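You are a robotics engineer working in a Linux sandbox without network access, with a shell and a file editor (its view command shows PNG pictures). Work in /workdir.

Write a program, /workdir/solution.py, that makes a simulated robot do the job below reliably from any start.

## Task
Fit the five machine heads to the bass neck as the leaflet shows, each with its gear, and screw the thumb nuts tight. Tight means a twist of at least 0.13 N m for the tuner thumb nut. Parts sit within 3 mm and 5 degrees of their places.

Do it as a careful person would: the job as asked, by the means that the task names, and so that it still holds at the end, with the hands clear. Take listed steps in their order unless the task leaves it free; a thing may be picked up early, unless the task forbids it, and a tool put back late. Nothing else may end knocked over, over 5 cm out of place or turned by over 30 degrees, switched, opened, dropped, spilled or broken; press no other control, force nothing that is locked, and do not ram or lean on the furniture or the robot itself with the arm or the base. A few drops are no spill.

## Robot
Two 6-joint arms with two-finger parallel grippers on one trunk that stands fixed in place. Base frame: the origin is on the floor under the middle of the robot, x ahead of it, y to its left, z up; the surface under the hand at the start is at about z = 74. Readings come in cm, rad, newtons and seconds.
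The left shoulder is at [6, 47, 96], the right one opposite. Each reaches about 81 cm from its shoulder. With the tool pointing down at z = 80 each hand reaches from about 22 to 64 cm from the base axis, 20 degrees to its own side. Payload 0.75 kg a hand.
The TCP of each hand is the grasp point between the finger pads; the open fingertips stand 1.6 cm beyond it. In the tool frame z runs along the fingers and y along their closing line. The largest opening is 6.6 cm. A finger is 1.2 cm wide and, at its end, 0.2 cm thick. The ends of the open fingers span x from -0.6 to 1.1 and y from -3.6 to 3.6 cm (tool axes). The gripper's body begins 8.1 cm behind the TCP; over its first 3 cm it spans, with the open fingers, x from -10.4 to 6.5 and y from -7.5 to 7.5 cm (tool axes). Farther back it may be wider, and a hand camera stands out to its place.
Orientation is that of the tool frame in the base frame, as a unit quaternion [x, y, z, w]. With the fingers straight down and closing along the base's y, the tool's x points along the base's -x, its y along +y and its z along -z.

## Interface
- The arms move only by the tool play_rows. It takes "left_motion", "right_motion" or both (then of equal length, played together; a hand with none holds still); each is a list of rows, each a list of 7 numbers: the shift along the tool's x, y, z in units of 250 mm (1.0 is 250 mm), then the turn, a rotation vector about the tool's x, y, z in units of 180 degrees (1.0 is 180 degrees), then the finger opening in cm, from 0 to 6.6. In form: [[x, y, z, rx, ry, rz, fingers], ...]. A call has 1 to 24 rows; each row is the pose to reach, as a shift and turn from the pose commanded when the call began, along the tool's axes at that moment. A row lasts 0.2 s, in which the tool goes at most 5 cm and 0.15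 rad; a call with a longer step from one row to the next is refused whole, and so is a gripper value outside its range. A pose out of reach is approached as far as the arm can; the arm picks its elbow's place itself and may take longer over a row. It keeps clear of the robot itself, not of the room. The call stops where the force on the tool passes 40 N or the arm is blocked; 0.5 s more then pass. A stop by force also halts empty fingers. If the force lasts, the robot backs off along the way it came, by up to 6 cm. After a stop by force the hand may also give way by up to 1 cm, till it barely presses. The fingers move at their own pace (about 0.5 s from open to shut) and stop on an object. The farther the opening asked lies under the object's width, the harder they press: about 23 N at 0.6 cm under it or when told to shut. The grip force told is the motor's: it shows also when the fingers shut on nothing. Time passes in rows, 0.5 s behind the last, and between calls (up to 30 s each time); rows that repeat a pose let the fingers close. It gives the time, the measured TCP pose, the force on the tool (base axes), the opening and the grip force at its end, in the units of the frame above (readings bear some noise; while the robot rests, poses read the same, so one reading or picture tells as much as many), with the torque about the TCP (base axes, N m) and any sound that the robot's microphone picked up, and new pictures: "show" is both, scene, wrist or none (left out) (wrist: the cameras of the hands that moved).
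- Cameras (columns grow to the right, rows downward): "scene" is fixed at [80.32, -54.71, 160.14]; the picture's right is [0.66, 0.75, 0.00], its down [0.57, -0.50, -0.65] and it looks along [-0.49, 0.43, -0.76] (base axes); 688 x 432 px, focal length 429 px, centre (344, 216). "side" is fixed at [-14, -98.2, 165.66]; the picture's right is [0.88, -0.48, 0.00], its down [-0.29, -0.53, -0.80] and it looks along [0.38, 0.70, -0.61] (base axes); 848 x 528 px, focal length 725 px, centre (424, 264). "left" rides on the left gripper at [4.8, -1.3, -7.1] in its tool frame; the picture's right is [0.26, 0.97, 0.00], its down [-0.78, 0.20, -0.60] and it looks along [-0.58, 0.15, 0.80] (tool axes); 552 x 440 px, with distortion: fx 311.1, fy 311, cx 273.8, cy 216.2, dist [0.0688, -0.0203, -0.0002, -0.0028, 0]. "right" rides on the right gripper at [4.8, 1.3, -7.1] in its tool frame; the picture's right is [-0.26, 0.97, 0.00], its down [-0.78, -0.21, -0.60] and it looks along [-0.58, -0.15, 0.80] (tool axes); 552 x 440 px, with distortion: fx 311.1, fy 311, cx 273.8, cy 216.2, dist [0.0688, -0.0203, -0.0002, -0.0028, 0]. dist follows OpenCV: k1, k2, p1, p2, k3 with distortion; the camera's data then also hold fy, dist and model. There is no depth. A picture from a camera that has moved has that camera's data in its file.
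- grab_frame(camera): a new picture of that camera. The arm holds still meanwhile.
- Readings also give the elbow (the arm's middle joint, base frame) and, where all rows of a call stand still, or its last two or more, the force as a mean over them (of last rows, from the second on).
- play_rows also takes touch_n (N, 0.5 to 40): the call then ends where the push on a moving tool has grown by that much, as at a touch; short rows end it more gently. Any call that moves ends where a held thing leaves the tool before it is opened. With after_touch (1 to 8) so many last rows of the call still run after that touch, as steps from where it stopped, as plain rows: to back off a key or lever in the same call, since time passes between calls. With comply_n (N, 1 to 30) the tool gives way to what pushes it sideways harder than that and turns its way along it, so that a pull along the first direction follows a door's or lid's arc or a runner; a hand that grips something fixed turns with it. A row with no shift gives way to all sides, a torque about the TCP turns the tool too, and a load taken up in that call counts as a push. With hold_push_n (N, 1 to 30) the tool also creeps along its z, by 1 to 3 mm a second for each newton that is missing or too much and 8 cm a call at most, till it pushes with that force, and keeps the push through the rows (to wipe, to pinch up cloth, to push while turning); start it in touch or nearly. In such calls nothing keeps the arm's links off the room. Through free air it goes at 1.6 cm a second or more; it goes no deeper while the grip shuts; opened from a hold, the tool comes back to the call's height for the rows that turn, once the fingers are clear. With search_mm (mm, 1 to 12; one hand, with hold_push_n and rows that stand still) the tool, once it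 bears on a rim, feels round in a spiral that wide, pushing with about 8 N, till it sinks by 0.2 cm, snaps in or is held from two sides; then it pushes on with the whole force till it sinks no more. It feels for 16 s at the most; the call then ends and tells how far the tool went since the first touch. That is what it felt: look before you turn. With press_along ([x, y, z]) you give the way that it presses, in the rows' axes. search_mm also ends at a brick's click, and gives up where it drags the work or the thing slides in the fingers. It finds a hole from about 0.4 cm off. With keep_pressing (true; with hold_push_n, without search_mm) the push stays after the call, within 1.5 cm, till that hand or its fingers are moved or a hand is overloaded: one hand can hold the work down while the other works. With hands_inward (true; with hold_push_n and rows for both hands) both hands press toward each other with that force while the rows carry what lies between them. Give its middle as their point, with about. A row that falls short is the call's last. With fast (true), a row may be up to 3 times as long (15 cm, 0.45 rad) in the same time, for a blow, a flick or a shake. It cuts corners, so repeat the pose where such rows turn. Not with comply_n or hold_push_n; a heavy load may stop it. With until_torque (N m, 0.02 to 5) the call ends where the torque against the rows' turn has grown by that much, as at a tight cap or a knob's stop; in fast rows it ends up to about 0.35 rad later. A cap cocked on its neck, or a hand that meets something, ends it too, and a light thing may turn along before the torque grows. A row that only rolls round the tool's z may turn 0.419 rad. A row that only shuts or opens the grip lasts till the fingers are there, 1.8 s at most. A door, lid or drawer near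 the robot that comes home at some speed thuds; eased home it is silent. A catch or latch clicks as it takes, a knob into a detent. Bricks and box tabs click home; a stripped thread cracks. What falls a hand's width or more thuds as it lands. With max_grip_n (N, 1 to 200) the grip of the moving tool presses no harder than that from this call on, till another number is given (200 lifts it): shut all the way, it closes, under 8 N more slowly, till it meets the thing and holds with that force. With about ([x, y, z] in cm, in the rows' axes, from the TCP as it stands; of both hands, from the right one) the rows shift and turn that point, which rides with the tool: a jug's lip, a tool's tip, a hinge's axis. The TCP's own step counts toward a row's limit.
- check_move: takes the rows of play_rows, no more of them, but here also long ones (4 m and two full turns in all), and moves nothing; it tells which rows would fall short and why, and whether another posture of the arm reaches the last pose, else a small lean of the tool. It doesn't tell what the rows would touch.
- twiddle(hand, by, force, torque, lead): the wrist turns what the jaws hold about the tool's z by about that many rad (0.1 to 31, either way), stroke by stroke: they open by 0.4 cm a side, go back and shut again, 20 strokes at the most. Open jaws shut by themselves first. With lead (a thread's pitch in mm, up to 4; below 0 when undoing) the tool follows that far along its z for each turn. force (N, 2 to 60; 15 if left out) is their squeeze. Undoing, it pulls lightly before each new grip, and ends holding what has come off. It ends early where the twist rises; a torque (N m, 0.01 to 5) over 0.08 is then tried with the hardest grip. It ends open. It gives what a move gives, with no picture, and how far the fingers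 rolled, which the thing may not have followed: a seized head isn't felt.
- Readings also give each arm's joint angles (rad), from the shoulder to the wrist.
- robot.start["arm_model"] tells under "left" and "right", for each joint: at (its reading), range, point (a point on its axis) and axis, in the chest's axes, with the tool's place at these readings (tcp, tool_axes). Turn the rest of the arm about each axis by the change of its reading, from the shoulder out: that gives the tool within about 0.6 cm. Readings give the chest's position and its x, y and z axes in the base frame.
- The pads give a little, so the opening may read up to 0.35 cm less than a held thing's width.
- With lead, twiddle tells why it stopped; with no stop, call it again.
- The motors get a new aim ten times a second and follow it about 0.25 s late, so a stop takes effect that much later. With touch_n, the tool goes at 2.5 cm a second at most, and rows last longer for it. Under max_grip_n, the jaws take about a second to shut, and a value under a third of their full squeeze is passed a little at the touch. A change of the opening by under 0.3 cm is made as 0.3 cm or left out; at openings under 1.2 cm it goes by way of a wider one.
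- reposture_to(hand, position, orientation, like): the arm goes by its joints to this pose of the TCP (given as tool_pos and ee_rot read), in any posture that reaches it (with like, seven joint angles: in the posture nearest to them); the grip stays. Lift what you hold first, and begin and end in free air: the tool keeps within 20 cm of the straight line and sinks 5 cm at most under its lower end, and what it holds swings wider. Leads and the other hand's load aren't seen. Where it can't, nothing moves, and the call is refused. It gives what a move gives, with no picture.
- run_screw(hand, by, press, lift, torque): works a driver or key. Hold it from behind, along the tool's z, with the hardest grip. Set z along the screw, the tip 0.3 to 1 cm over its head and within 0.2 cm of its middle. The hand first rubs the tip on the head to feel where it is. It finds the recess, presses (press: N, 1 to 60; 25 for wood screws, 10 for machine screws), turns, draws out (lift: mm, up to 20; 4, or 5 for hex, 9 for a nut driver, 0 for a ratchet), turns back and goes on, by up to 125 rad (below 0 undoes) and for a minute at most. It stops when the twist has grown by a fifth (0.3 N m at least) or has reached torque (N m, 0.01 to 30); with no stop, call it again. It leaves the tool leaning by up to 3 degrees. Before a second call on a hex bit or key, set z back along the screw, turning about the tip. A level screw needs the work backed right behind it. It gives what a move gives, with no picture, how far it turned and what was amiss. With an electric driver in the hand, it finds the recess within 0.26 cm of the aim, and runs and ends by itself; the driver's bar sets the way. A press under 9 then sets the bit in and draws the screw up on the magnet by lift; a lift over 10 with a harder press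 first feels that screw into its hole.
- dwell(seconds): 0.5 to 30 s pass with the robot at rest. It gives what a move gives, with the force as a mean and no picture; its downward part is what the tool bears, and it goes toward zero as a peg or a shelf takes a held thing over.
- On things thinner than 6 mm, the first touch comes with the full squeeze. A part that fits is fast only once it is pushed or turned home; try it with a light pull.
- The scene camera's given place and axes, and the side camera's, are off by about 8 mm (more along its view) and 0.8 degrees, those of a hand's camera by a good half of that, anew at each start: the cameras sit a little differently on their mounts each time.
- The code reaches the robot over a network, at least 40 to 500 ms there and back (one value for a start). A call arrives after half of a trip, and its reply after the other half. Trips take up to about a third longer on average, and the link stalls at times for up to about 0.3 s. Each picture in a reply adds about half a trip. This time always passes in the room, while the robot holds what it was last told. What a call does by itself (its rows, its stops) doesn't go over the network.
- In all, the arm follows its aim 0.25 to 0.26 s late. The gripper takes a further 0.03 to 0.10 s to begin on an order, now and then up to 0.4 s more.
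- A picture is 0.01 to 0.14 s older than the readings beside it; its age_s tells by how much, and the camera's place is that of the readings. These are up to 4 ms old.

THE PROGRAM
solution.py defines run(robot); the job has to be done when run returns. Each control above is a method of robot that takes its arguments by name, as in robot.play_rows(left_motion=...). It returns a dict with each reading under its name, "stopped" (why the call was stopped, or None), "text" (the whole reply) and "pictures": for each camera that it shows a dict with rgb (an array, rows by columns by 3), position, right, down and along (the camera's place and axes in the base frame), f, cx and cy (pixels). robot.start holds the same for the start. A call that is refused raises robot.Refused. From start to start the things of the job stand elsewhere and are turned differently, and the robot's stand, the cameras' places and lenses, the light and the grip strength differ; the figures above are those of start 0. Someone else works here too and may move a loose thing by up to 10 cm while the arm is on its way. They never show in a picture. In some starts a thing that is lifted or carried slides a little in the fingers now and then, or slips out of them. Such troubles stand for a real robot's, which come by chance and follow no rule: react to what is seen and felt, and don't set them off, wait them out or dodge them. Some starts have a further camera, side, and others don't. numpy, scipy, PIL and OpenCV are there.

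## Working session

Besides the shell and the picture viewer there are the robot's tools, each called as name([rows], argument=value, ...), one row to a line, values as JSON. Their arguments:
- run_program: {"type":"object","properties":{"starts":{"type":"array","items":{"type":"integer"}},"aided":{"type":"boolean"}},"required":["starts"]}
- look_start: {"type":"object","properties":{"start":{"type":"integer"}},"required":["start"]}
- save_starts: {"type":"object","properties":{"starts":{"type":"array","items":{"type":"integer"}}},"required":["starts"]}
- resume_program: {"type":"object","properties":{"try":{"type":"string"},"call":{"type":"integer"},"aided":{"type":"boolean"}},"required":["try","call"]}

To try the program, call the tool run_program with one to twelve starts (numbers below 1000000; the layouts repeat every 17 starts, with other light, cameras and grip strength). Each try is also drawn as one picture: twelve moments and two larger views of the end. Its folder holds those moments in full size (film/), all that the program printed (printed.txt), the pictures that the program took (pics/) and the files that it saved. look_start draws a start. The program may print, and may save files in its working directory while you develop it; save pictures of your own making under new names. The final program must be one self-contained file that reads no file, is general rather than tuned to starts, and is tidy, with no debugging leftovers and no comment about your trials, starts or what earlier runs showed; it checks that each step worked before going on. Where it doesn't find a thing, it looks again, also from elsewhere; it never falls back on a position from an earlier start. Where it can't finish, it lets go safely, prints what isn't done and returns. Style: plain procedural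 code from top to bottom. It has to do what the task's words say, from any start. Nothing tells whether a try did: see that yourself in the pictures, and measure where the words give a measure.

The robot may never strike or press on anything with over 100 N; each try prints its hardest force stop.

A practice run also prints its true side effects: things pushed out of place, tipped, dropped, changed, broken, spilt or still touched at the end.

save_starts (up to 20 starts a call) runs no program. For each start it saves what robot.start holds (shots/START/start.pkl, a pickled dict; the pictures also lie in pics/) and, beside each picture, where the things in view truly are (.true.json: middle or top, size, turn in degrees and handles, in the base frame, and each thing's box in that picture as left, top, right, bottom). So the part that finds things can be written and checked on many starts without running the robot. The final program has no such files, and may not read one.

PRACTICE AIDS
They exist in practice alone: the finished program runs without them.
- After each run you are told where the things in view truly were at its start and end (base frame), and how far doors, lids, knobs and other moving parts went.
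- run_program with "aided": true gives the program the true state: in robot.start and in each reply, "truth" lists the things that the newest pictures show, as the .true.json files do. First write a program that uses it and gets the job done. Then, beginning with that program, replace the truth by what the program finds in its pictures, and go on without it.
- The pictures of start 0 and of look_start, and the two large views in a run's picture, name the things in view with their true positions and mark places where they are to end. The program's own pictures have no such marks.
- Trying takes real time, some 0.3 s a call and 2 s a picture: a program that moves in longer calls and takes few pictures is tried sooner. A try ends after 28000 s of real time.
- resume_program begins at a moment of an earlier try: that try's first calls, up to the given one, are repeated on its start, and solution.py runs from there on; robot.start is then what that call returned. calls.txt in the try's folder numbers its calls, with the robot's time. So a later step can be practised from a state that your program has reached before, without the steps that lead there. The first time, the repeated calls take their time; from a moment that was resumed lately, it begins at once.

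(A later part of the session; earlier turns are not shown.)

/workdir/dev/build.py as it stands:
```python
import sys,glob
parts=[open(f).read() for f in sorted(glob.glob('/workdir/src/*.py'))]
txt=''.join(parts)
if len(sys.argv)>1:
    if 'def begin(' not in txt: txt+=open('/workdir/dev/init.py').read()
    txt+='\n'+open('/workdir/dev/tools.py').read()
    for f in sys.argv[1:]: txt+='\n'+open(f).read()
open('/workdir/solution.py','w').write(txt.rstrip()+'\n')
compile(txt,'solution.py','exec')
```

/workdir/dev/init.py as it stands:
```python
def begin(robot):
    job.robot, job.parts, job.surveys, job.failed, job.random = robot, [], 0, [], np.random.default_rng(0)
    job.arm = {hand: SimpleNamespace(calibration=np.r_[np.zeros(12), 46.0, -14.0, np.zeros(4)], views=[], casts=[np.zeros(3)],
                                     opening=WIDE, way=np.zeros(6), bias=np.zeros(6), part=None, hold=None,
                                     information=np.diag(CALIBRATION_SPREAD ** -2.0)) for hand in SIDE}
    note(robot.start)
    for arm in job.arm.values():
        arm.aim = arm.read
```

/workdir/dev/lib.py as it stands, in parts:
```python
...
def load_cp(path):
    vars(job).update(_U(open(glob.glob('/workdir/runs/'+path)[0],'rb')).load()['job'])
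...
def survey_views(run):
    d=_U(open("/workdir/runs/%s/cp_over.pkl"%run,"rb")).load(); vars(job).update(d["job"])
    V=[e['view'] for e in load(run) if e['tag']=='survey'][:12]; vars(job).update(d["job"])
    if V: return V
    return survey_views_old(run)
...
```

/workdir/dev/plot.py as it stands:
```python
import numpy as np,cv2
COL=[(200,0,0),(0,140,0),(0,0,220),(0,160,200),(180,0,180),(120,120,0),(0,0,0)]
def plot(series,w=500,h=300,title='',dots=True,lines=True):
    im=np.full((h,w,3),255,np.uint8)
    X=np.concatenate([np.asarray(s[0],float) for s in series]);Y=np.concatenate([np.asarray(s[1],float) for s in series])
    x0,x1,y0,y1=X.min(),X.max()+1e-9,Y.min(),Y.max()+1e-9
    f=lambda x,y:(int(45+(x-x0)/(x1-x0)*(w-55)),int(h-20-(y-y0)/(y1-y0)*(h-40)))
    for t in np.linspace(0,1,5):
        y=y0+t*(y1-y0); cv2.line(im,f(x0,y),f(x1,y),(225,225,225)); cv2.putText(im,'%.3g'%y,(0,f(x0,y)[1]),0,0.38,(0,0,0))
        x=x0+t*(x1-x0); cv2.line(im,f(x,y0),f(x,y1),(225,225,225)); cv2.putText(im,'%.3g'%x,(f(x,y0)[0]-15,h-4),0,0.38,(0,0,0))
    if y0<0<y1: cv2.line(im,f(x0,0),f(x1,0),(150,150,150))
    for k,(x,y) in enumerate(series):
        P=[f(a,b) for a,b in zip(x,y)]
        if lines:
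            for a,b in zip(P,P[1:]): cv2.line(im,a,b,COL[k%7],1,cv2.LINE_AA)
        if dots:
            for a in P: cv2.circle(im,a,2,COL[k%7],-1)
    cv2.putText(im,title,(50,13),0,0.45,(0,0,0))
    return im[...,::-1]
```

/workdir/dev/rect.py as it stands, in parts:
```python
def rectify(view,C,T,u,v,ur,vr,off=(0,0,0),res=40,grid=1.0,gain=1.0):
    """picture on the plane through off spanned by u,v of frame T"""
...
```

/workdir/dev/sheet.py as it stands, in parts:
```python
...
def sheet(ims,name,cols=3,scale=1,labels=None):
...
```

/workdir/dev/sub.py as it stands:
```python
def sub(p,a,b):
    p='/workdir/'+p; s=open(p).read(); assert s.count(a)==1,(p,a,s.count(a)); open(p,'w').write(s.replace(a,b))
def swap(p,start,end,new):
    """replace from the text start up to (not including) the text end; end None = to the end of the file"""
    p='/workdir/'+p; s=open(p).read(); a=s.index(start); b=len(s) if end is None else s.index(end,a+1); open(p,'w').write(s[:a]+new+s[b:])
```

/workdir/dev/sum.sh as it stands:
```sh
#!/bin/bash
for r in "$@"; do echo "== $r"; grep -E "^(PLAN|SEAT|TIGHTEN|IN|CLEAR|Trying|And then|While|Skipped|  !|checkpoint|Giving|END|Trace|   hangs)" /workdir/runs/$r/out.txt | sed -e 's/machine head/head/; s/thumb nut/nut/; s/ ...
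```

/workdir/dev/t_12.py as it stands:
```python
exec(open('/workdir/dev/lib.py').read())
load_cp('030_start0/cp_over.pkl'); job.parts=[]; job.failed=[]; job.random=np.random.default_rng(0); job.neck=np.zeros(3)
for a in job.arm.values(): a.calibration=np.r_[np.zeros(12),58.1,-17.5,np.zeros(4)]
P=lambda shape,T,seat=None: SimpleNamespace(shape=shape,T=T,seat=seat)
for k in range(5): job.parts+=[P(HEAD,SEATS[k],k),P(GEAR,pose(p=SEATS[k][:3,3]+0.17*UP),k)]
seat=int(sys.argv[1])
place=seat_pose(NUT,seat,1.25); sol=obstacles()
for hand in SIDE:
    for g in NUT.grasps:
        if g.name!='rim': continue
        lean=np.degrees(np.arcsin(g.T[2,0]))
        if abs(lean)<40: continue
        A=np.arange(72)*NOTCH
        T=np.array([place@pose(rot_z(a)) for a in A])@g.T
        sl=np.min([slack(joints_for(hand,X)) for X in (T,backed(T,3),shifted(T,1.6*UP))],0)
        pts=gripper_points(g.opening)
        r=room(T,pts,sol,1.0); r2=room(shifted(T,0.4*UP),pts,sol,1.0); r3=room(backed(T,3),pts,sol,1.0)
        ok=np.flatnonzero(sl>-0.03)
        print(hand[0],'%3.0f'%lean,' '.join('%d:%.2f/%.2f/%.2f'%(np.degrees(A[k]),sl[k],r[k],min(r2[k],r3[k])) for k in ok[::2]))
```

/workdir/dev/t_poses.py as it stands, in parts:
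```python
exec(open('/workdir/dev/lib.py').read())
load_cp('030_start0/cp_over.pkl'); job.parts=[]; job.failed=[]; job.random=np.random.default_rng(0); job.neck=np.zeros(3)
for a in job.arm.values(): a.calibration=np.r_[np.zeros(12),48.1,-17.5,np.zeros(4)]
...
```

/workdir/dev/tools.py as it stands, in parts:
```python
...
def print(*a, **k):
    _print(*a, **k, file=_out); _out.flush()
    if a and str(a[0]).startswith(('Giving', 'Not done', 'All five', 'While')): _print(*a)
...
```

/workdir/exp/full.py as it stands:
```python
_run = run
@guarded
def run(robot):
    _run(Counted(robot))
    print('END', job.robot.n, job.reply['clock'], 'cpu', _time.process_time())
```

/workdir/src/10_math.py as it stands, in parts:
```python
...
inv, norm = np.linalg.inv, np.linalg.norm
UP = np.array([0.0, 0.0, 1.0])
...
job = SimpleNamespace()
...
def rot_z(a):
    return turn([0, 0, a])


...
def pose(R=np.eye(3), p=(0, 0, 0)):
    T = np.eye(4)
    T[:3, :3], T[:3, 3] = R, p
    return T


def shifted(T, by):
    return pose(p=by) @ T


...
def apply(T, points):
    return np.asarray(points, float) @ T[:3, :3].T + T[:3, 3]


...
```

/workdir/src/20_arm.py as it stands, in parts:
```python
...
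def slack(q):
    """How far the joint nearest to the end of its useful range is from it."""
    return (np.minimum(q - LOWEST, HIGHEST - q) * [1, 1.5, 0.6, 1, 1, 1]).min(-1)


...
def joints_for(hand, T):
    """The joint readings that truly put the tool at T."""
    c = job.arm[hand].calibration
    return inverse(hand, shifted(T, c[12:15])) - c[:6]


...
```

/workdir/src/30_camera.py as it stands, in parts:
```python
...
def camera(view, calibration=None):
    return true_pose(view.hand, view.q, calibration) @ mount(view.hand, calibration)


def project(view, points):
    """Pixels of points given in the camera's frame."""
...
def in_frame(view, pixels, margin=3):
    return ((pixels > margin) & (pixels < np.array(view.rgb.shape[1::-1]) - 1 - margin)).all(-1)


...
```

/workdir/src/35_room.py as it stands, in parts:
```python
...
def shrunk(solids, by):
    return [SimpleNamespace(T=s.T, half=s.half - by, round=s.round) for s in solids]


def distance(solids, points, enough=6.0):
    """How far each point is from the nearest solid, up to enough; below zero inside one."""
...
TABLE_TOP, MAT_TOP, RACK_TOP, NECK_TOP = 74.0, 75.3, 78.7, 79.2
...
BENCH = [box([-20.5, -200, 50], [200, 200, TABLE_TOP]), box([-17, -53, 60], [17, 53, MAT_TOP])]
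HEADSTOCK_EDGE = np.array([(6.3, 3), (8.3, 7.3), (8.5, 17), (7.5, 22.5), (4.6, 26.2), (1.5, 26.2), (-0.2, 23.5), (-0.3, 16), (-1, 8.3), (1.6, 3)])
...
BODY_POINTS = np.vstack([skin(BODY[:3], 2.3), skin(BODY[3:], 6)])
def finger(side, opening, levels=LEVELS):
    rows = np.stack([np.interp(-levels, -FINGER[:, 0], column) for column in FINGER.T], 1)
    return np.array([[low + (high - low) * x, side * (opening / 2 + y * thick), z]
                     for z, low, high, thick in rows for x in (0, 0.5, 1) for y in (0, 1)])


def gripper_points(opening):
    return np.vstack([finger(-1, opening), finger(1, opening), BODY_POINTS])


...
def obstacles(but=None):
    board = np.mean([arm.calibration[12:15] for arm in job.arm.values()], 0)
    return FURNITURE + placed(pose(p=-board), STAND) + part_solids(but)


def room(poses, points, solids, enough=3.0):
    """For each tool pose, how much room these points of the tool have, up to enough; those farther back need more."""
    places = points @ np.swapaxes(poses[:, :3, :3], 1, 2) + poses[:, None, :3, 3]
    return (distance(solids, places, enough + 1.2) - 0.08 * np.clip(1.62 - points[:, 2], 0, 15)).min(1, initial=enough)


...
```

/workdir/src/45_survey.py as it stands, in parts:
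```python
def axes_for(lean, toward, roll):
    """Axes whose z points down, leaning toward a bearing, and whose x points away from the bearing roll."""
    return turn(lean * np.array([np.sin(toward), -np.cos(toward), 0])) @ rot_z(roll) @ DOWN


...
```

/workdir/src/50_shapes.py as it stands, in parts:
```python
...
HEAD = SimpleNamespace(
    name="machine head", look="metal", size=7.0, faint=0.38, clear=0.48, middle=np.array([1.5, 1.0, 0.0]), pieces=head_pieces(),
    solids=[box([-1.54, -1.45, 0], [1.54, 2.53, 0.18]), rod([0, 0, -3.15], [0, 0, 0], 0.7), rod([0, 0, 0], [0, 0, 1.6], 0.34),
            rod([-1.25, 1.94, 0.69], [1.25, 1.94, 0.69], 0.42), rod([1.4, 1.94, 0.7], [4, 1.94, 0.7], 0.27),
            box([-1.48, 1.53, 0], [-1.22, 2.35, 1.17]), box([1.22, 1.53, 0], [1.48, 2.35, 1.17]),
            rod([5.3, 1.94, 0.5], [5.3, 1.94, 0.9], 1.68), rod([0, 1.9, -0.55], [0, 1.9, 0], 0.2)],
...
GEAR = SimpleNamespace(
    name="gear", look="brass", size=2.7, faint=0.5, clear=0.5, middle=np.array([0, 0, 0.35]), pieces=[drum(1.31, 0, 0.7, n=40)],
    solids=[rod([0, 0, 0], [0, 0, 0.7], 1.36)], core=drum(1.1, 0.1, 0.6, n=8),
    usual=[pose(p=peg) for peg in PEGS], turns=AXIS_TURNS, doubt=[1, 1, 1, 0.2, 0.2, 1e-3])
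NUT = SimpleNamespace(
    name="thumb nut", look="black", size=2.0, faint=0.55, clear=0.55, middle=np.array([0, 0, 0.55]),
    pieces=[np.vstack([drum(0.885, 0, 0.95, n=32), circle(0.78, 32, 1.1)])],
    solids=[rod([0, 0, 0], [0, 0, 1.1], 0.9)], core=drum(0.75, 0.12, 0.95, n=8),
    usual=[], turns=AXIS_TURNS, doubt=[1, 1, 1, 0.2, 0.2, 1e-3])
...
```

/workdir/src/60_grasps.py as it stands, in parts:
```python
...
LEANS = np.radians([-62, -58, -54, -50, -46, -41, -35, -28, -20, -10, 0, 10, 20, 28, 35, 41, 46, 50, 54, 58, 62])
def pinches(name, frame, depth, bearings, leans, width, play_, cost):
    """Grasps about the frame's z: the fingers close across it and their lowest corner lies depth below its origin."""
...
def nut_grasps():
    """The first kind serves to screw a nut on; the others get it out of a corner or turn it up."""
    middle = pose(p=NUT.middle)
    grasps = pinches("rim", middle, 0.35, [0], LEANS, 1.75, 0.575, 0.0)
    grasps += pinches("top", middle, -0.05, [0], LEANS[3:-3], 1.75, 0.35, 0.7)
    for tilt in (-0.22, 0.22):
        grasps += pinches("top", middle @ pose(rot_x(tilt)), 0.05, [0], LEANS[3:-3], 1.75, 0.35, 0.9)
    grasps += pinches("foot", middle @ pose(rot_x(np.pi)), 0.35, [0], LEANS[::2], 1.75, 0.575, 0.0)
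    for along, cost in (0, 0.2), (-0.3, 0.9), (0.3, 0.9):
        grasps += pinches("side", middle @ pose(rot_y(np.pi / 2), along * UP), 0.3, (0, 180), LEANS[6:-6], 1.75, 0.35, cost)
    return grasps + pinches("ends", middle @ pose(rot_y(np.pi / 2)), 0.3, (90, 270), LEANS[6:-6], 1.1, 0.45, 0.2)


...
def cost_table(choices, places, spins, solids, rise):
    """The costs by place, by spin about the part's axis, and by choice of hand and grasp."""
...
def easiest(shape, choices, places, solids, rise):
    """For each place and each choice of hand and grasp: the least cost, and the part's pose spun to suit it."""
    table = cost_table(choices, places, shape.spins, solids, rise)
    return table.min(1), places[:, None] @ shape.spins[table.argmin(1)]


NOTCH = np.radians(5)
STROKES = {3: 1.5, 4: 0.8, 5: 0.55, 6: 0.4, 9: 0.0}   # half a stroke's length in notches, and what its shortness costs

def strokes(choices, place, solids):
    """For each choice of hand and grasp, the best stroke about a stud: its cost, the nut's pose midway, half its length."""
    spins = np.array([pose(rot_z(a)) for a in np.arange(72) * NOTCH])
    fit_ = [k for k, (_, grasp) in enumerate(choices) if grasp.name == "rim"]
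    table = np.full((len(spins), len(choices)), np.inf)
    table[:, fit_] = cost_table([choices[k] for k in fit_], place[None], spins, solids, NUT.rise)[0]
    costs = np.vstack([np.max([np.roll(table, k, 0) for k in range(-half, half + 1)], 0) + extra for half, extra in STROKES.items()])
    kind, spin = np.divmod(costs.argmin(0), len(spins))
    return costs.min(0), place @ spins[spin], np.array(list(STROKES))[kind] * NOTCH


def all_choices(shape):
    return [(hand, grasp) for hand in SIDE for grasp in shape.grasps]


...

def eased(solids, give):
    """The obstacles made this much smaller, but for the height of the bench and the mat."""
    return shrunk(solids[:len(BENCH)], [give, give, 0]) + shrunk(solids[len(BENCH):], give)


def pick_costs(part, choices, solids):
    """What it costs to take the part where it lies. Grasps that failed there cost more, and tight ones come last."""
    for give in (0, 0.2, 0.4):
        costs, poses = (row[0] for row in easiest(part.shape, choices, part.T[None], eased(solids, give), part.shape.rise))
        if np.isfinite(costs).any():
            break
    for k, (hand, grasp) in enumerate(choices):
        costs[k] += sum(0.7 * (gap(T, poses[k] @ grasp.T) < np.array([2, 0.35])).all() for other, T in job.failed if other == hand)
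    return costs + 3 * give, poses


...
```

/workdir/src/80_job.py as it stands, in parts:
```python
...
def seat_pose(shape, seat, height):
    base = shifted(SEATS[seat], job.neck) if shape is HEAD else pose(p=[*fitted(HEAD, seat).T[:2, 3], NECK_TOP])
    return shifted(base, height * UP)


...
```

```bash
cd /workdir; cat >> dev/t_12.py <<'EOF'
print()
for hand,spins in (('left',(300,310,320,330,340)),('right',(20,30,40,50,60))):
  for lean in (-50,-52,-54,-56):
    g=pinches("rim", pose(p=NUT.middle), 0.35, [0], np.radians([lean]), 1.75, 0.575, 0.0)[0]
    for a in spins:
        T=place@pose(rot_z(np.radians(a)))@g.T; pts=gripper_points(g.opening); W=apply(T,pts)
        d=distance(sol,W)-0.08*np.clip(1.62-pts[:,2],0,15); d[pts[:,2]>0]=9; i=d.argmin()
        print(hand[0],lean,a,joints_for(hand,T).round(2),'room %.2f true %.2f'%(d[i],distance(sol,W[i:i+1])[0]),pts[i].round(1),W[i].round(1))
EOF
python3 dev/t_12.py 0 | tail -40
```

```text
l -50 300 [ 0.59  1.29  0.38  0.54  0.72 -0.73] room 0.93 true 1.08 [ 1.4  2.2 -0.2] [ 7.2 19.9 81.4]
l -50 310 [ 0.63  1.19  0.6   0.38  0.53 -0.49] room 0.99 true 1.14 [ 1.4  1.4 -0.2] [ 6.2 19.6 81.4]
l -50 320 [ 0.68  1.16  0.66  0.04  0.45 -0.05] room 0.99 true 1.13 [ 1.4  1.4 -0.2] [ 5.8 19.6 81.4]
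l -50 330 [ 0.72  1.18  0.62 -0.32  0.5   0.41] room 0.73 true 1.39 [ 6.7 -2.5 -6.6] [-3.8 20.2 81.5]
l -50 340 [ 0.77  1.26  0.46 -0.52  0.67  0.7 ] room 0.73 true 1.39 [ 6.7 -2.5 -6.6] [-4.1 18.4 81.5]
l -52 300 [ 0.58  1.25  0.49  0.63  0.64 -0.83] room 0.87 true 1.02 [ 1.4  2.2 -0.2] [ 7.2 19.9 81.4]
l -52 310 [ 0.63  1.16  0.67  0.45  0.46 -0.56] room 0.93 true 1.08 [ 1.4  1.4 -0.2] [ 6.2 19.6 81.4]
l -52 320 [ 0.68  1.14  0.72  0.05  0.38 -0.06] room 0.74 true 1.40 [ 6.7 -2.5 -6.6] [-3.1 21.9 81.1]
l -52 330 [ 0.72  1.16  0.68 -0.38  0.43  0.48] room 0.38 true 1.04 [ 6.7 -2.5 -6.6] [-3.7 20.2 81.1]
l -52 340 [ 0.77  1.22  0.55 -0.61  0.6   0.79] room 0.38 true 1.04 [ 6.7 -2.5 -6.6] [-4.1 18.4 81.1]
l -54 300 [ 0.58  1.22  0.57  0.72  0.59 -0.92] room 0.81 true 0.96 [ 1.4  2.2 -0.2] [ 7.2 19.9 81.3]
l -54 310 [ 0.63  1.15  0.72  0.54  0.4  -0.65] room 0.87 true 1.02 [ 1.4  1.4 -0.2] [ 6.2 19.6 81.3]
l -54 320 [ 0.68  1.12  0.77  0.06  0.31 -0.07] room 0.50 true 1.16 [ 6.7 -2.5 -6.6] [-3.1 21.8 80.8]
l -54 330 [ 0.73  1.14  0.74 -0.47  0.37  0.56] room 0.03 true 0.69 [ 6.7 -2.5 -6.6] [-3.7 20.2 80.8]
l -54 340 [ 0.77  1.2   0.61 -0.7   0.54  0.89] room 0.03 true 0.69 [ 6.7 -2.5 -6.6] [-4.1 18.4 80.8]
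l -56 300 [ 0.58  1.2   0.63  0.82  0.54 -1.02] room 0.59 true 1.25 [ 6.7  0.8 -6.6] [ 1.9 26.4 80.4]
l -56 310 [ 0.62  1.13  0.77  0.65  0.34 -0.77] room 0.63 true 1.29 [ 6.7  2.5 -6.6] [ 1.7 26.6 80.4]
l -56 320 [ 0.68  1.11  0.82  0.08  0.24 -0.09] room 0.31 true 0.97 [ 6.7 -2.5 -6.6] [-3.1 21.8 80.4]
l -56 330 [ 0.73  1.13  0.79 -0.58  0.31  0.67] room -0.32 true 0.34 [ 6.7 -2.5 -6.6] [-3.7 20.2 80.4]
l -56 340 [ 0.78  1.18  0.67 -0.81  0.49  0.99] room -0.32 true 0.34 [ 6.7 -2.5 -6.6] [-4.  18.4 80.4]
r -50 20 [ 0.76  1.24  0.49 -0.53  0.65  0.71] room 0.73 true 1.39 [ 6.7 -0.8 -6.6] [-3.  13.2 81.5]
r -50 30 [ 0.72  1.17  0.64 -0.32  0.49  0.41] room 0.73 true 1.39 [ 6.7  0.8 -6.6] [-2.9 13.2 81.5]
r -50 40 [ 0.67  1.15  0.67  0.04  0.44 -0.06] room 0.73 true 1.39 [ 6.7  2.5 -6.6] [-3.1 12.9 81.5]
r -50 50 [ 0.63  1.18  0.62  0.39  0.52 -0.5 ] room 0.61 true 1.26 [ 6.7 -2.5 -6.6] [ 1.6  8.2 81.5]
r -50 60 [ 0.58  1.28  0.42  0.56  0.71 -0.75] room 0.46 true 1.12 [ 6.7 -2.5 -6.6] [ 3.3  7.5 81.5]
r -52 20 [ 0.77  1.21  0.57 -0.62  0.59  0.8 ] room 0.38 true 1.04 [ 6.7 -0.8 -6.6] [-2.9 13.2 81.1]
r -52 30 [ 0.72  1.15  0.7  -0.39  0.42  0.48] room 0.38 true 1.04 [ 6.7  0.8 -6.6] [-2.9 13.2 81.1]
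r -52 40 [ 0.67  1.13  0.73  0.06  0.37 -0.07] room 0.38 true 1.04 [ 6.7  2.5 -6.6] [-3.1 12.9 81.1]
r -52 50 [ 0.62  1.16  0.68  0.46  0.45 -0.57] room 0.28 true 0.94 [ 6.7 -2.5 -6.6] [ 1.6  8.2 81.1]
r -52 60 [ 0.58  1.24  0.52  0.64  0.64 -0.84] room 0.11 true 0.77 [ 6.7 -2.5 -6.6] [ 3.3  7.6 81.1]
r -54 20 [ 0.77  1.19  0.64 -0.71  0.53  0.9 ] room 0.03 true 0.69 [ 6.7 -0.8 -6.6] [-2.9 13.2 80.8]
r -54 30 [ 0.72  1.13  0.75 -0.47  0.36  0.56] room 0.03 true 0.69 [ 6.7  0.8 -6.6] [-2.9 13.2 80.8]
r -54 40 [ 0.67  1.12  0.78  0.07  0.3  -0.08] room 0.03 true 0.69 [ 6.7  2.5 -6.6] [-3.1 13.  80.8]
r -54 50 [ 0.62  1.14  0.74  0.55  0.39 -0.67] room -0.02 true 0.63 [ 6.7 -2.5 -6.6] [ 1.7  8.2 80.8]
r -54 60 [ 0.58  1.21  0.59  0.73  0.58 -0.94] room -0.24 true 0.42 [ 6.7 -2.5 -6.6] [ 3.3  7.6 80.8]
r -56 20 [ 0.77  1.17  0.69 -0.82  0.49  1.  ] room -0.32 true 0.34 [ 6.7 -0.8 -6.6] [-2.9 13.2 80.4]
r -56 30 [ 0.72  1.12  0.8  -0.59  0.3   0.68] room -0.32 true 0.34 [ 6.7  0.8 -6.6] [-2.9 13.2 80.4]
r -56 40 [ 0.67  1.1   0.83  0.09  0.23 -0.11] room -0.32 true 0.34 [ 6.7  2.5 -6.6] [-3.1 13.  80.4]
r -56 50 [ 0.62  1.13  0.78  0.67  0.34 -0.79] room -0.29 true 0.37 [ 6.7 -2.5 -6.6] [ 1.7  8.2 80.4]
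r -56 60 [ 0.57  1.19  0.65  0.83  0.54 -1.04] room -0.59 true 0.07 [ 6.7 -2.5 -6.6] [ 3.3  7.6 80.4]
```

```bash
cd /workdir; cat dev/rect.py; cat dev/sheet.py; ls runs/025_start12 runs/024_start12; dev/sum.sh 025_start12 | head -30
```

```text
def rectify(view,C,T,u,v,ur,vr,off=(0,0,0),res=40,grid=1.0,gain=1.0):
    """picture on the plane through off spanned by u,v of frame T"""
    a=np.arange(ur[0],ur[1],1/res); b=np.arange(vr[0],vr[1],1/res)
    P=np.array(off,float)+a[None,:,None]*np.array(u,float)+b[:,None,None]*np.array(v,float)
    px=project(view,apply(inv(C)@T,P.reshape(-1,3))).reshape(len(b),len(a),2).astype(np.float32)
    im=cv2.remap(view.rgb,px[...,0],px[...,1],cv2.INTER_CUBIC)
    im=(255*(im/255.)**(1/gain)).astype(np.uint8)
    if grid:
        ov=im.copy()
        for x in np.arange(np.ceil(ur[0]/grid)*grid,ur[1],grid):
            X=int(round((x-ur[0])*res)); cv2.line(ov,(X,0),(X,len(b)),(0,255,0) if abs(x)>1e-6 else (255,0,0)); cv2.putText(im,'%g'%x,(X+2,len(b)-4),0,0.4,(255,255,0)); cv2.putText(ov,'%g'%x,(X+2,len(b)-4),0,0.4,(255,255,0))
        for y in np.arange(np.ceil(vr[0]/grid)*grid,vr[1],grid):
            Y=int(round((y-vr[0])*res)); cv2.line(ov,(0,Y),(len(a),Y),(0,255,0) if abs(y)>1e-6 else (255,0,0)); cv2.putText(im,'%g'%y,(2,Y-2),0,0.4,(255,255,0)); cv2.putText(ov,'%g'%y,(2,Y-2),0,0.4,(255,255,0))
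        im=cv2.addWeighted(im,0.65,ov,0.35,0)
    return im
def draw(view,M,shape,scale=3,pad=15,label=None,full=False):
    _,px,_=outline(view,M,shape,4)
    if full or not len(px): lo=np.zeros(2,int); hi=np.array([552,440])
    else: lo=np.maximum(px.min(0).astype(int)-pad,0); hi=px.max(0).astype(int)+pad
    im=cv2.resize(view.rgb[lo[1]:hi[1],lo[0]:hi[0]],None,fx=scale,fy=scale,interpolation=cv2.INTER_CUBIC)
    for p in px: cv2.circle(im,tuple(((p-lo+0.5)*scale*16-8).astype(int)),14,(0,255,0),-1,cv2.LINE_AA,4)
    return im
import sys,cv2,numpy as np
def sheet(ims,name,cols=3,scale=1,labels=None):
    L=[]
    for i,im in enumerate(ims):
        im=cv2.imread(im) if isinstance(im,str) else np.ascontiguousarray(im[...,::-1])
        if scale!=1: im=cv2.resize(im,None,fx=scale,fy=scale,interpolation=cv2.INTER_CUBIC if scale>1 else cv2.INTER_AREA)
        if labels is not None: cv2.putText(im,str(labels[i]),(3,16),0,0.55,(0,255,255),1)
        L.append(im)
    h=max(i.shape[0] for i in L); w=max(i.shape[1] for i in L)
    L=[cv2.copyMakeBorder(i,0,h-i.shape[0],0,w-i.shape[1],0) for i in L]
    while len(L)%cols: L.append(L[0]*0)
    cv2.imwrite(name,np.vstack([np.hstack(L[i:i+cols]) for i in range(0,len(L),cols)]))
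if __name__=='__main__':
    sheet(sys.argv[4:],sys.argv[1],int(sys.argv[2]),float(sys.argv[3]),[a.split('/')[-1][:-4] for a in sys.argv[4:]])
runs/024_start12:
calls.txt
cp_over.pkl
film
film.png
log.pkl
pics
printed.txt
solution.py

runs/025_start12:
calls.txt
film
film.png
pics
printed.txt
solution.py
== 025_start12grep: /workdir/runs/025_start12/out.txt: No such file or directory
```

```bash
cd /workdir; cat > /tmp/r.py <<'EOF'
exec(open('/workdir/dev/lib.py').read())
V=survey_views('045_start7'); V2=survey_views('045_start4')
ims=[]
for run in ('045_start7','045_start4','045_start9'):
    V=survey_views(run)
    best=sorted(V,key=lambda v:norm((camera(v)[:3,3]-[7,4,79])[:2]))[:2]
    for v in best:
        if not in_frame(v,project(v,apply(inv(camera(v)),[7,4,79])),30): continue
        im=rectify(v,camera(v),np.eye(4),[1,0,0],[0,-1,0],(-2,13),(-12,4),off=(0,0,NECK_TOP),res=28)
        for a,b in zip(HEADSTOCK_EDGE,HEADSTOCK_EDGE[1:]): cv2.line(im,(int((a[0]+2)*28),int((12-a[1])*28)),(int((b[0]+2)*28),int((12-b[1])*28)),(0,0,255))
        ims.append(im); print(camera(v)[:3,3])
sheet(ims[:3],'v/a.png',3)
EOF
python3 /tmp/r.py
```

```text
[  9.639  -9.933 102.501]
[-10.635  -3.842 105.6  ]
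[  4.35   -9.051 102.221]
[  0.379  -3.171 103.723]
```

View /workdir/v/a.png

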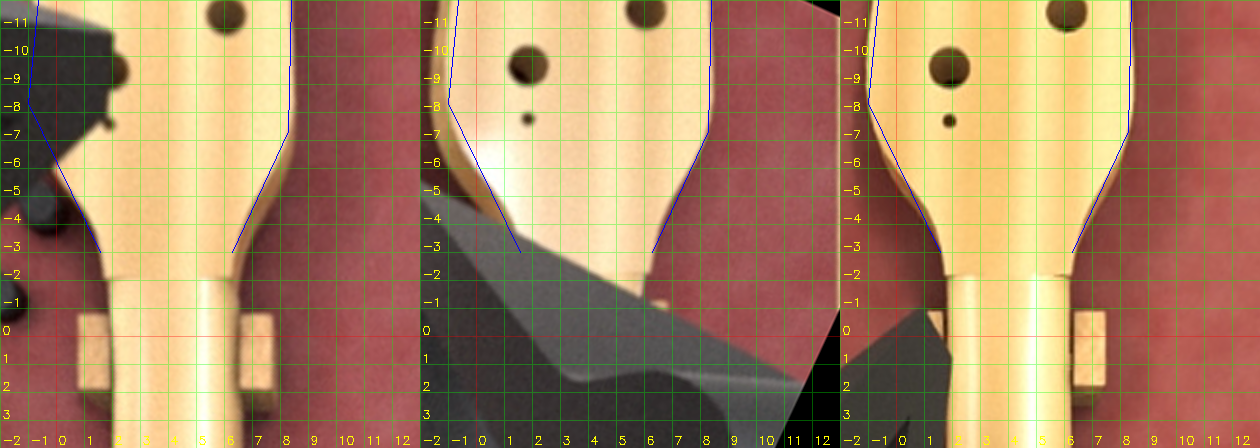

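```bash
cd /workdir; cat > dev/t_12b.py <<'EOF'
exec(open('/workdir/dev/lib.py').read())
load_cp('030_start0/cp_over.pkl'); job.parts=[]; job.failed=[]; job.random=np.random.default_rng(0); job.neck=np.zeros(3)
for a in job.arm.values(): a.calibration=np.r_[np.zeros(12),58.1,-17.5,np.zeros(4)]
c=np.array([10.2,5.5,75.3]); sol=obstacles()
dense=np.linspace(1.62,-6.3,24)
def pts_for(o): return np.vstack([finger(-1,o,dense),finger(1,o,dense),BODY_POINTS])
G=[(l,b,r) for l in range(30,68,2) for b in range(0,90,4) for r in range(0,360,10)]
R=np.array([axes_for(*np.radians([l,b,b+r])) for l,b,r in G])
def test(name,tipat,o):
    pts=pts_for(o); T=np.tile(np.eye(4),(len(R),1,1)); T[:,:3,:3]=R
    tips=pts[pts[:,2]>1.6]; W=tips@np.swapaxes(R,1,2)
    if o==0: low=W[np.arange(len(R)),W[...,2].argmin(1)]
    else:
        low=W.mean(1); low[:,2]=W[...,2].min(1)
    T[:,:3,3]=tipat-low
    sl=slack(joints_for('right',T)); k=np.flatnonzero((sl>0.0)&((abs(R[:,2,1])<0.25)|(o==0)))
    W=pts@np.swapaxes(T[k,:3,:3],1,2)+T[k,None,:3,3]
    d=distance(sol[2:],W,3).min(1); rm=room(T[k],pts,sol[2:])
    for i in np.argsort(-d)[:4]: print(name,G[k[i]],'true %.2f room %.2f slack %.2f'%(d[i],rm[i],sl[k[i]]))
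test('top',c+[0,0,1.1],0)
test('top far',c+[0.5,0,1.1],0)
test('behind +y',c+[0.3,1.1,0.6],0)
test('beside +x',c+[1.1,0.3,0.6],0)
test('grasp 2.3',c+[0,0,0.6],2.3)
test('grasp 2.3 far',c+[0.3,0.2,0.7],2.3)
EOF
python3 dev/t_12b.py
```

```text
top (36, 40, 210) true 0.15 room -0.34 slack 0.00
top (36, 40, 220) true 0.14 room -0.47 slack 0.00
top (38, 40, 210) true 0.12 room -0.67 slack 0.05
top (36, 36, 220) true 0.09 room -0.21 slack 0.02
top far (40, 40, 320) true 0.31 room -0.32 slack 0.01
top far (38, 36, 220) true 0.26 room -0.59 slack 0.03
top far (38, 32, 220) true 0.16 room -0.35 slack 0.04
top far (38, 40, 230) true 0.15 room -0.52 slack 0.01
behind +y (42, 40, 320) true -0.33 room -1.00 slack 0.00
behind +y (42, 44, 50) true -0.44 room -1.00 slack 0.01
behind +y (44, 40, 310) true -0.44 room -1.15 slack 0.04
behind +y (44, 44, 320) true -0.45 room -1.11 slack 0.01
beside +x (40, 28, 220) true -0.12 room -0.93 slack 0.00
beside +x (42, 24, 230) true -0.27 room -0.97 slack 0.03
beside +x (42, 28, 330) true -0.32 room -0.97 slack 0.01
beside +x (42, 28, 240) true -0.32 room -0.94 slack 0.04
grasp 2.3 (36, 20, 340) true -0.57 room -0.84 slack 0.00
grasp 2.3 (38, 44, 20) true -0.61 room -0.97 slack 0.03
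grasp 2.3 (44, 48, 180) true -0.61 room -1.47 slack 0.11
grasp 2.3 (50, 52, 170) true -0.61 room -1.17 slack 0.12
grasp 2.3 far (38, 24, 340) true -0.46 room -0.73 slack 0.04
grasp 2.3 far (40, 24, 340) true -0.52 room -0.78 slack 0.08
grasp 2.3 far (38, 20, 340) true -0.53 room -0.80 slack 0.02
grasp 2.3 far (38, 40, 340) true -0.53 room -0.75 slack 0.01
```

```bash
cd /workdir; cat > dev/t_12c.py <<'EOF'
exec(open('/workdir/dev/lib.py').read())
load_cp('030_start0/cp_over.pkl'); job.parts=[]; job.failed=[]; job.random=np.random.default_rng(0); job.neck=np.zeros(3)
P=lambda shape,T,seat=None: SimpleNamespace(shape=shape,T=T,seat=seat)
for B in [(58.1,-17.5),(58.1,-12.5),(58.1,-7.5),(58.1,-22.5),(53.1,-17.5)]:
  for a in job.arm.values(): a.calibration=np.r_[np.zeros(12),*B,np.zeros(4)]
  job.parts=[]; print(B)
  for shape in (HEAD,GEAR,NUT):
    s=''
    for k in range(5):
        goal=seat_pose(shape,k,shape.release); ch=all_choices(shape); ex=''
        if shape is NUT:
            c,_,h=strokes(ch,shifted(goal,-0.11*UP),obstacles()); ex=' h%.0f'%np.degrees(h[c.argmin()])
        else: c=easiest(shape,ch,np.array([goal,shifted(goal,0.4*UP)]),obstacles(),shape.rise)[0].min(0)
        j=c.argmin(); s+=' | %s %s %.0f c%.1f n%d%s'%(ch[j][0][0],ch[j][1].name,np.degrees(np.arcsin(ch[j][1].T[2,0])),c[j],np.isfinite(c).sum(),ex)
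        job.parts.append(P(shape,seat_pose(shape,k,shape.level),k))
    print('  ',shape.name[:5],s)
EOF
python3 dev/t_12c.py
```

```text
(58.1, -17.5)
   machi  | r stud 54 c1.8 n19 | r stud 41 c1.2 n71 | r stud and worm 35 c0.2 n36 | r stud and worm 50 c0.7 n73 | l stud and worm 50 c0.8 n125
   gear  | l rim 54 c0.9 n11 | r rim 41 c0.3 n12 | r rim 28 c0.1 n16 | r rim -41 c0.3 n24 | l rim -35 c0.2 n24
   thumb  | l rim -62 cinf n0 h15 | r rim -46 c1.1 n6 h25 | r rim -41 c0.4 n15 h45 | r rim -41 c0.9 n12 h25 | l rim -41 c0.8 n14 h30
(58.1, -12.5)
   machi  | l stud and worm 54 c1.0 n8 | r stud 50 c1.7 n32 | r stud and worm 46 c0.5 n62 | l stud and worm 54 c1.1 n116 | l stud and worm 35 c0.2 n178
   gear  | l rim 46 c0.3 n11 | r rim 50 c0.7 n9 | r rim -41 c0.3 n24 | l rim -41 c0.3 n24 | l rim -28 c0.1 n17
   thumb  | l rim -46 c1.3 n4 h25 | r rim -50 c2.7 n1 h15 | r rim -41 c0.9 n14 h30 | l rim -41 c0.9 n14 h30 | l rim -35 c0.4 n16 h45
(58.1, -7.5)
   machi  | l stud and worm 41 c0.3 n16 | l stud and worm 58 c1.3 n5 | l stud 41 c1.2 n97 | l stud and worm 41 c0.3 n162 | l stud and worm 28 c0.1 n211
   gear  | l rim -35 c0.2 n15 | l rim -46 c0.4 n9 | l rim -41 c0.3 n24 | l rim 28 c0.1 n17 | l rim 20 c0.1 n18
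   thumb  | l rim -41 c0.7 n12 h30 | l rim -46 c1.5 n3 h20 | l rim -41 c0.9 n14 h25 | l rim -41 c0.4 n15 h45 | l rim -28 c0.2 n17 h45
(58.1, -22.5)
   machi  | r stud 46 c1.3 n59 | r stud and worm 41 c0.3 n105 | r stud and worm 20 c0.1 n87 | r stud and worm 35 c0.2 n34 | r stud and worm 54 c0.9 n79
   gear  | r rim 46 c0.3 n11 | r rim -35 c0.2 n14 | r rim 20 c0.1 n17 | r rim 28 c0.2 n16 | r rim -41 c0.3 n24
   thumb  | r rim -46 c1.2 n3 h25 | r rim -41 c0.7 n12 h30 | r rim -35 c0.2 n17 h45 | r rim -41 c0.5 n15 h45 | r rim -46 c1.0 n13 h30
(53.1, -17.5)
   machi  | r stud 41 c1.2 n79 | r stud and worm 41 c0.3 n121 | r stud and worm 20 c0.1 n140 | r stud and worm 35 c0.2 n143 | l stud and worm 35 c0.2 n208
   gear  | r rim 41 c0.3 n23 | r rim 28 c0.2 n17 | r rim -20 c0.1 n29 | r rim 28 c0.1 n32 | l rim -28 c0.1 n30
   thumb  | r rim -46 c1.1 n12 h25 | r rim -41 c0.6 n14 h45 | r rim -28 c0.1 n21 h45 | r rim -41 c0.4 n27 h45 | l rim -35 c0.3 n26 h45
```

```bash
cd /workdir; python3 - <<'EOF'
import sys; sys.path.insert(0,'dev')
from sub import sub, swap
G='src/60_grasps.py'
swap(G,"    table[:, fit_] = cost_table(","    kind, spin = np.divmod",'''    for give in GIVES:
        table[:, fit_] = cost_table([choices[k] for k in fit_], place[None], spins, eased(solids, give), NUT.rise)[0]
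        costs = np.vstack([np.max([np.roll(table, k, 0) for k in range(-half, half + 1)], 0) + extra for half, extra in STROKES.items()])
        if np.isfinite(costs).any():
            break
''')
sub(G,'''def eased(solids, give):
    """The obstacles made this much smaller, but for the height of the bench and the mat."""
    return shrunk(solids[:len(BENCH)], [give, give, 0]) + shrunk(solids[len(BENCH):], give)


''','')
sub(G,"    for give in (0, 0.2, 0.4):\n","    for give in GIVES:\n")
sub(G,'''NOTCH = np.radians(5)
''','''def eased(solids, give):
    """The obstacles made this much smaller, but for the height of the bench and the mat."""
    return shrunk(solids[:len(BENCH)], [give, give, 0]) + shrunk(solids[len(BENCH):], give)


GIVES = (0, 0.2, 0.4)   # by how much the margins are given up, step by step, where nothing else is possible
NOTCH = np.radians(5)
''')
sub(G,'''grasps = pinches("rim", middle, 0.35, [0], LEANS, 1.75''','''grasps = pinches("rim", middle, 0.35, [0], np.r_[LEANS, np.radians([-52, -48])], 1.75''')
EOF
python3 dev/t_12c.py | grep -E "thumb|^\("; python3 dev/build.py exp/full.py
```

```text
(58.1, -17.5)
   thumb  | r rim -52 c2.9 n1 h15 | r rim -46 c1.1 n8 h25 | r rim -41 c0.4 n17 h45 | r rim -41 c0.9 n16 h25 | l rim -41 c0.8 n18 h30
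(58.1, -12.5)
   thumb  | l rim -48 c1.2 n6 h25 | r rim -52 c2.5 n2 h15 | r rim -41 c0.9 n18 h30 | l rim -41 c0.9 n18 h30 | l rim -35 c0.4 n18 h45
(58.1, -7.5)
   thumb  | l rim -41 c0.7 n14 h30 | l rim -48 c1.4 n5 h20 | l rim -41 c0.9 n18 h25 | l rim -41 c0.4 n17 h45 | l rim -28 c0.2 n19 h45
(58.1, -22.5)
   thumb  | r rim -48 c1.2 n5 h25 | r rim -41 c0.7 n14 h30 | r rim -35 c0.2 n19 h45 | r rim -41 c0.5 n17 h45 | r rim -46 c1.0 n17 h30
(53.1, -17.5)
   thumb  | r rim -46 c1.1 n16 h25 | r rim -41 c0.6 n16 h45 | r rim -28 c0.1 n25 h45 | r rim -41 c0.4 n31 h45 | l rim -35 c0.3 n30 h45
```

run_program(starts=[12,29])

```text
start 12: the program ran to its end; ended at 4723 s after 2104 calls; force stops 0; side effects: none; picture: runs/048_start12/film.png
truly, at the start (base frame, cm): machine head middle [69.2, 42.3, 75.2], turned 17.0 degrees; tuner gear middle [51.9, -21.0, 76.4], turned -90.0 degrees; machine head middle [48.4, 9.7, 76.5], turned 156.0 degrees; tuner gear middle [51.9, -26.6, 76.4], turned -90.0 degrees; machine head middle [39.7, 15.3, 75.8], turned 133.0 degrees; tuner gear middle [51.9, -32.2, 76.4], turned -90.0 degrees; machine head middle [52.9, 37.4, 75.2], turned 47.0 degrees; tuner gear middle [51.9, -37.8, 76.4], turned -90.0 degrees; machine head middle [43.4, 25.4, 75.7], turned 58.0 degrees; tuner gear middle [51.9, -43.4, 76.4], turned -90.0 degrees; tuner thumb nut middle [41.8, -30.8, 75.8], turned -133.0 degrees; tuner thumb nut middle [68.3, -12.0, 75.8], turned 106.0 degrees; tuner thumb nut middle [55.8, -23.3, 75.8], turned -131.0 degrees; tuner thumb nut middle [42.6, -35.2, 75.8], turned -13.0 degrees; tuner thumb nut middle [44.7, -48.7, 75.8], turned -107.0 degrees; neck work board middle [58.1, -17.5, 76.3],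 turned -90.0 degrees
truly, at the end (base frame, cm): machine head middle [57.5, -3.0, 78.4], turned -91.0 degrees; tuner gear middle [64.4, 0.0, 79.7], turned 21.0 degrees; machine head middle [67.1, -4.9, 78.4], turned 87.0 degrees; tuner gear middle [64.4, -5.8, 79.7], turned -110.0 degrees; machine head middle [67.1, 0.9, 78.4], turned 87.0 degrees; tuner gear middle [60.2, -7.8, 79.7], turned 60.0 degrees; machine head middle [57.5, 2.6, 78.4], turned -89.0 degrees; tuner gear middle [60.1, -2.0, 79.7], turned -144.0 degrees; machine head middle [57.5, -8.7, 78.4], turned -93.0 degrees; tuner gear middle [60.2, 3.7, 79.7], turned 47.0 degrees; tuner thumb nut middle [64.3, -5.8, 80.6], turned 74.0 degrees; tuner thumb nut middle [68.4, -12.0, 75.8], turned 106.0 degrees; tuner thumb nut middle [64.3, 0.0, 80.6], turned -85.0 degrees; tuner thumb nut middle [60.2, -7.8, 80.6], turned -148.0 degrees; tuner thumb nut middle [60.2, -2.0, 80.6], turned -158.0 degrees; bass neck middle [61.9, -30.8, 77.9], turned -90.0 degrees
Giving up: a thumb nut can't be fitted
Not done at hole 5: no thumb nut

start 29: the program ran to its end; ended at 4272 s after 1951 calls; force stops 0; side effects: none; picture: runs/048_start29/film.png
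truly, at the start (base frame, cm): machine head middle [69.2, 42.3, 75.2], turned 17.0 degrees; tuner gear middle [51.9, -21.0, 76.4], turned -90.0 degrees; machine head middle [48.4, 9.7, 76.5], turned 156.0 degrees; tuner gear middle [51.9, -26.6, 76.4], turned -90.0 degrees; machine head middle [39.7, 15.3, 75.8], turned 133.0 degrees; tuner gear middle [51.9, -32.2, 76.4], turned -90.0 degrees; machine head middle [52.9, 37.4, 75.2], turned 47.0 degrees; tuner gear middle [51.9, -37.8, 76.4], turned -90.0 degrees; machine head middle [43.4, 25.4, 75.7], turned 58.0 degrees; tuner gear middle [51.9, -43.4, 76.4], turned -90.0 degrees; tuner thumb nut middle [41.8, -30.8, 75.8], turned -133.0 degrees; tuner thumb nut middle [68.3, -12.0, 75.8], turned 106.0 degrees; tuner thumb nut middle [55.8, -23.3, 75.8], turned -131.0 degrees; tuner thumb nut middle [42.6, -35.2, 75.8], turned -13.0 degrees; tuner thumb nut middle [44.7, -48.7, 75.8], turned -107.0 degrees; neck work board middle [58.1, -17.5, 76.3], turned -90.0 degrees
truly, at the end (base frame, cm): machine head middle [57.5, -2.8, 78.4], turned -94.0 degrees; tuner gear middle [64.4, 0.0, 79.7], turned 5.0 degrees; machine head middle [67.1, 1.0, 78.4], turned 87.0 degrees; tuner gear middle [64.4, -5.7, 79.7], turned -119.0 degrees; machine head middle [57.5, -8.6, 78.4], turned -93.0 degrees; tuner gear middle [60.2, -7.6, 79.7], turned -175.0 degrees; machine head middle [67.1, -4.8, 78.4], turned 87.0 degrees; tuner gear middle [60.2, -1.8, 79.7], turned 46.0 degrees; machine head middle [57.5, 2.9, 78.4], turned -91.0 degrees; tuner gear middle [60.3, 3.8, 79.7], turned 72.0 degrees; tuner thumb nut middle [64.3, -5.7, 80.6], turned -15.0 degrees; tuner thumb nut middle [68.4, -11.9, 75.8], turned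 106.0 degrees; tuner thumb nut middle [64.4, 0.1, 80.6], turned -82.0 degrees; tuner thumb nut middle [60.2, -7.7, 80.6], turned -101.0 degrees; tuner thumb nut middle [60.2, -1.9, 80.6], turned 37.0 degrees; bass neck middle [61.9, -30.7, 77.9], turned -90.0 degrees
Giving up: a thumb nut can't be fitted
Not done at hole 5: no thumb nut
```

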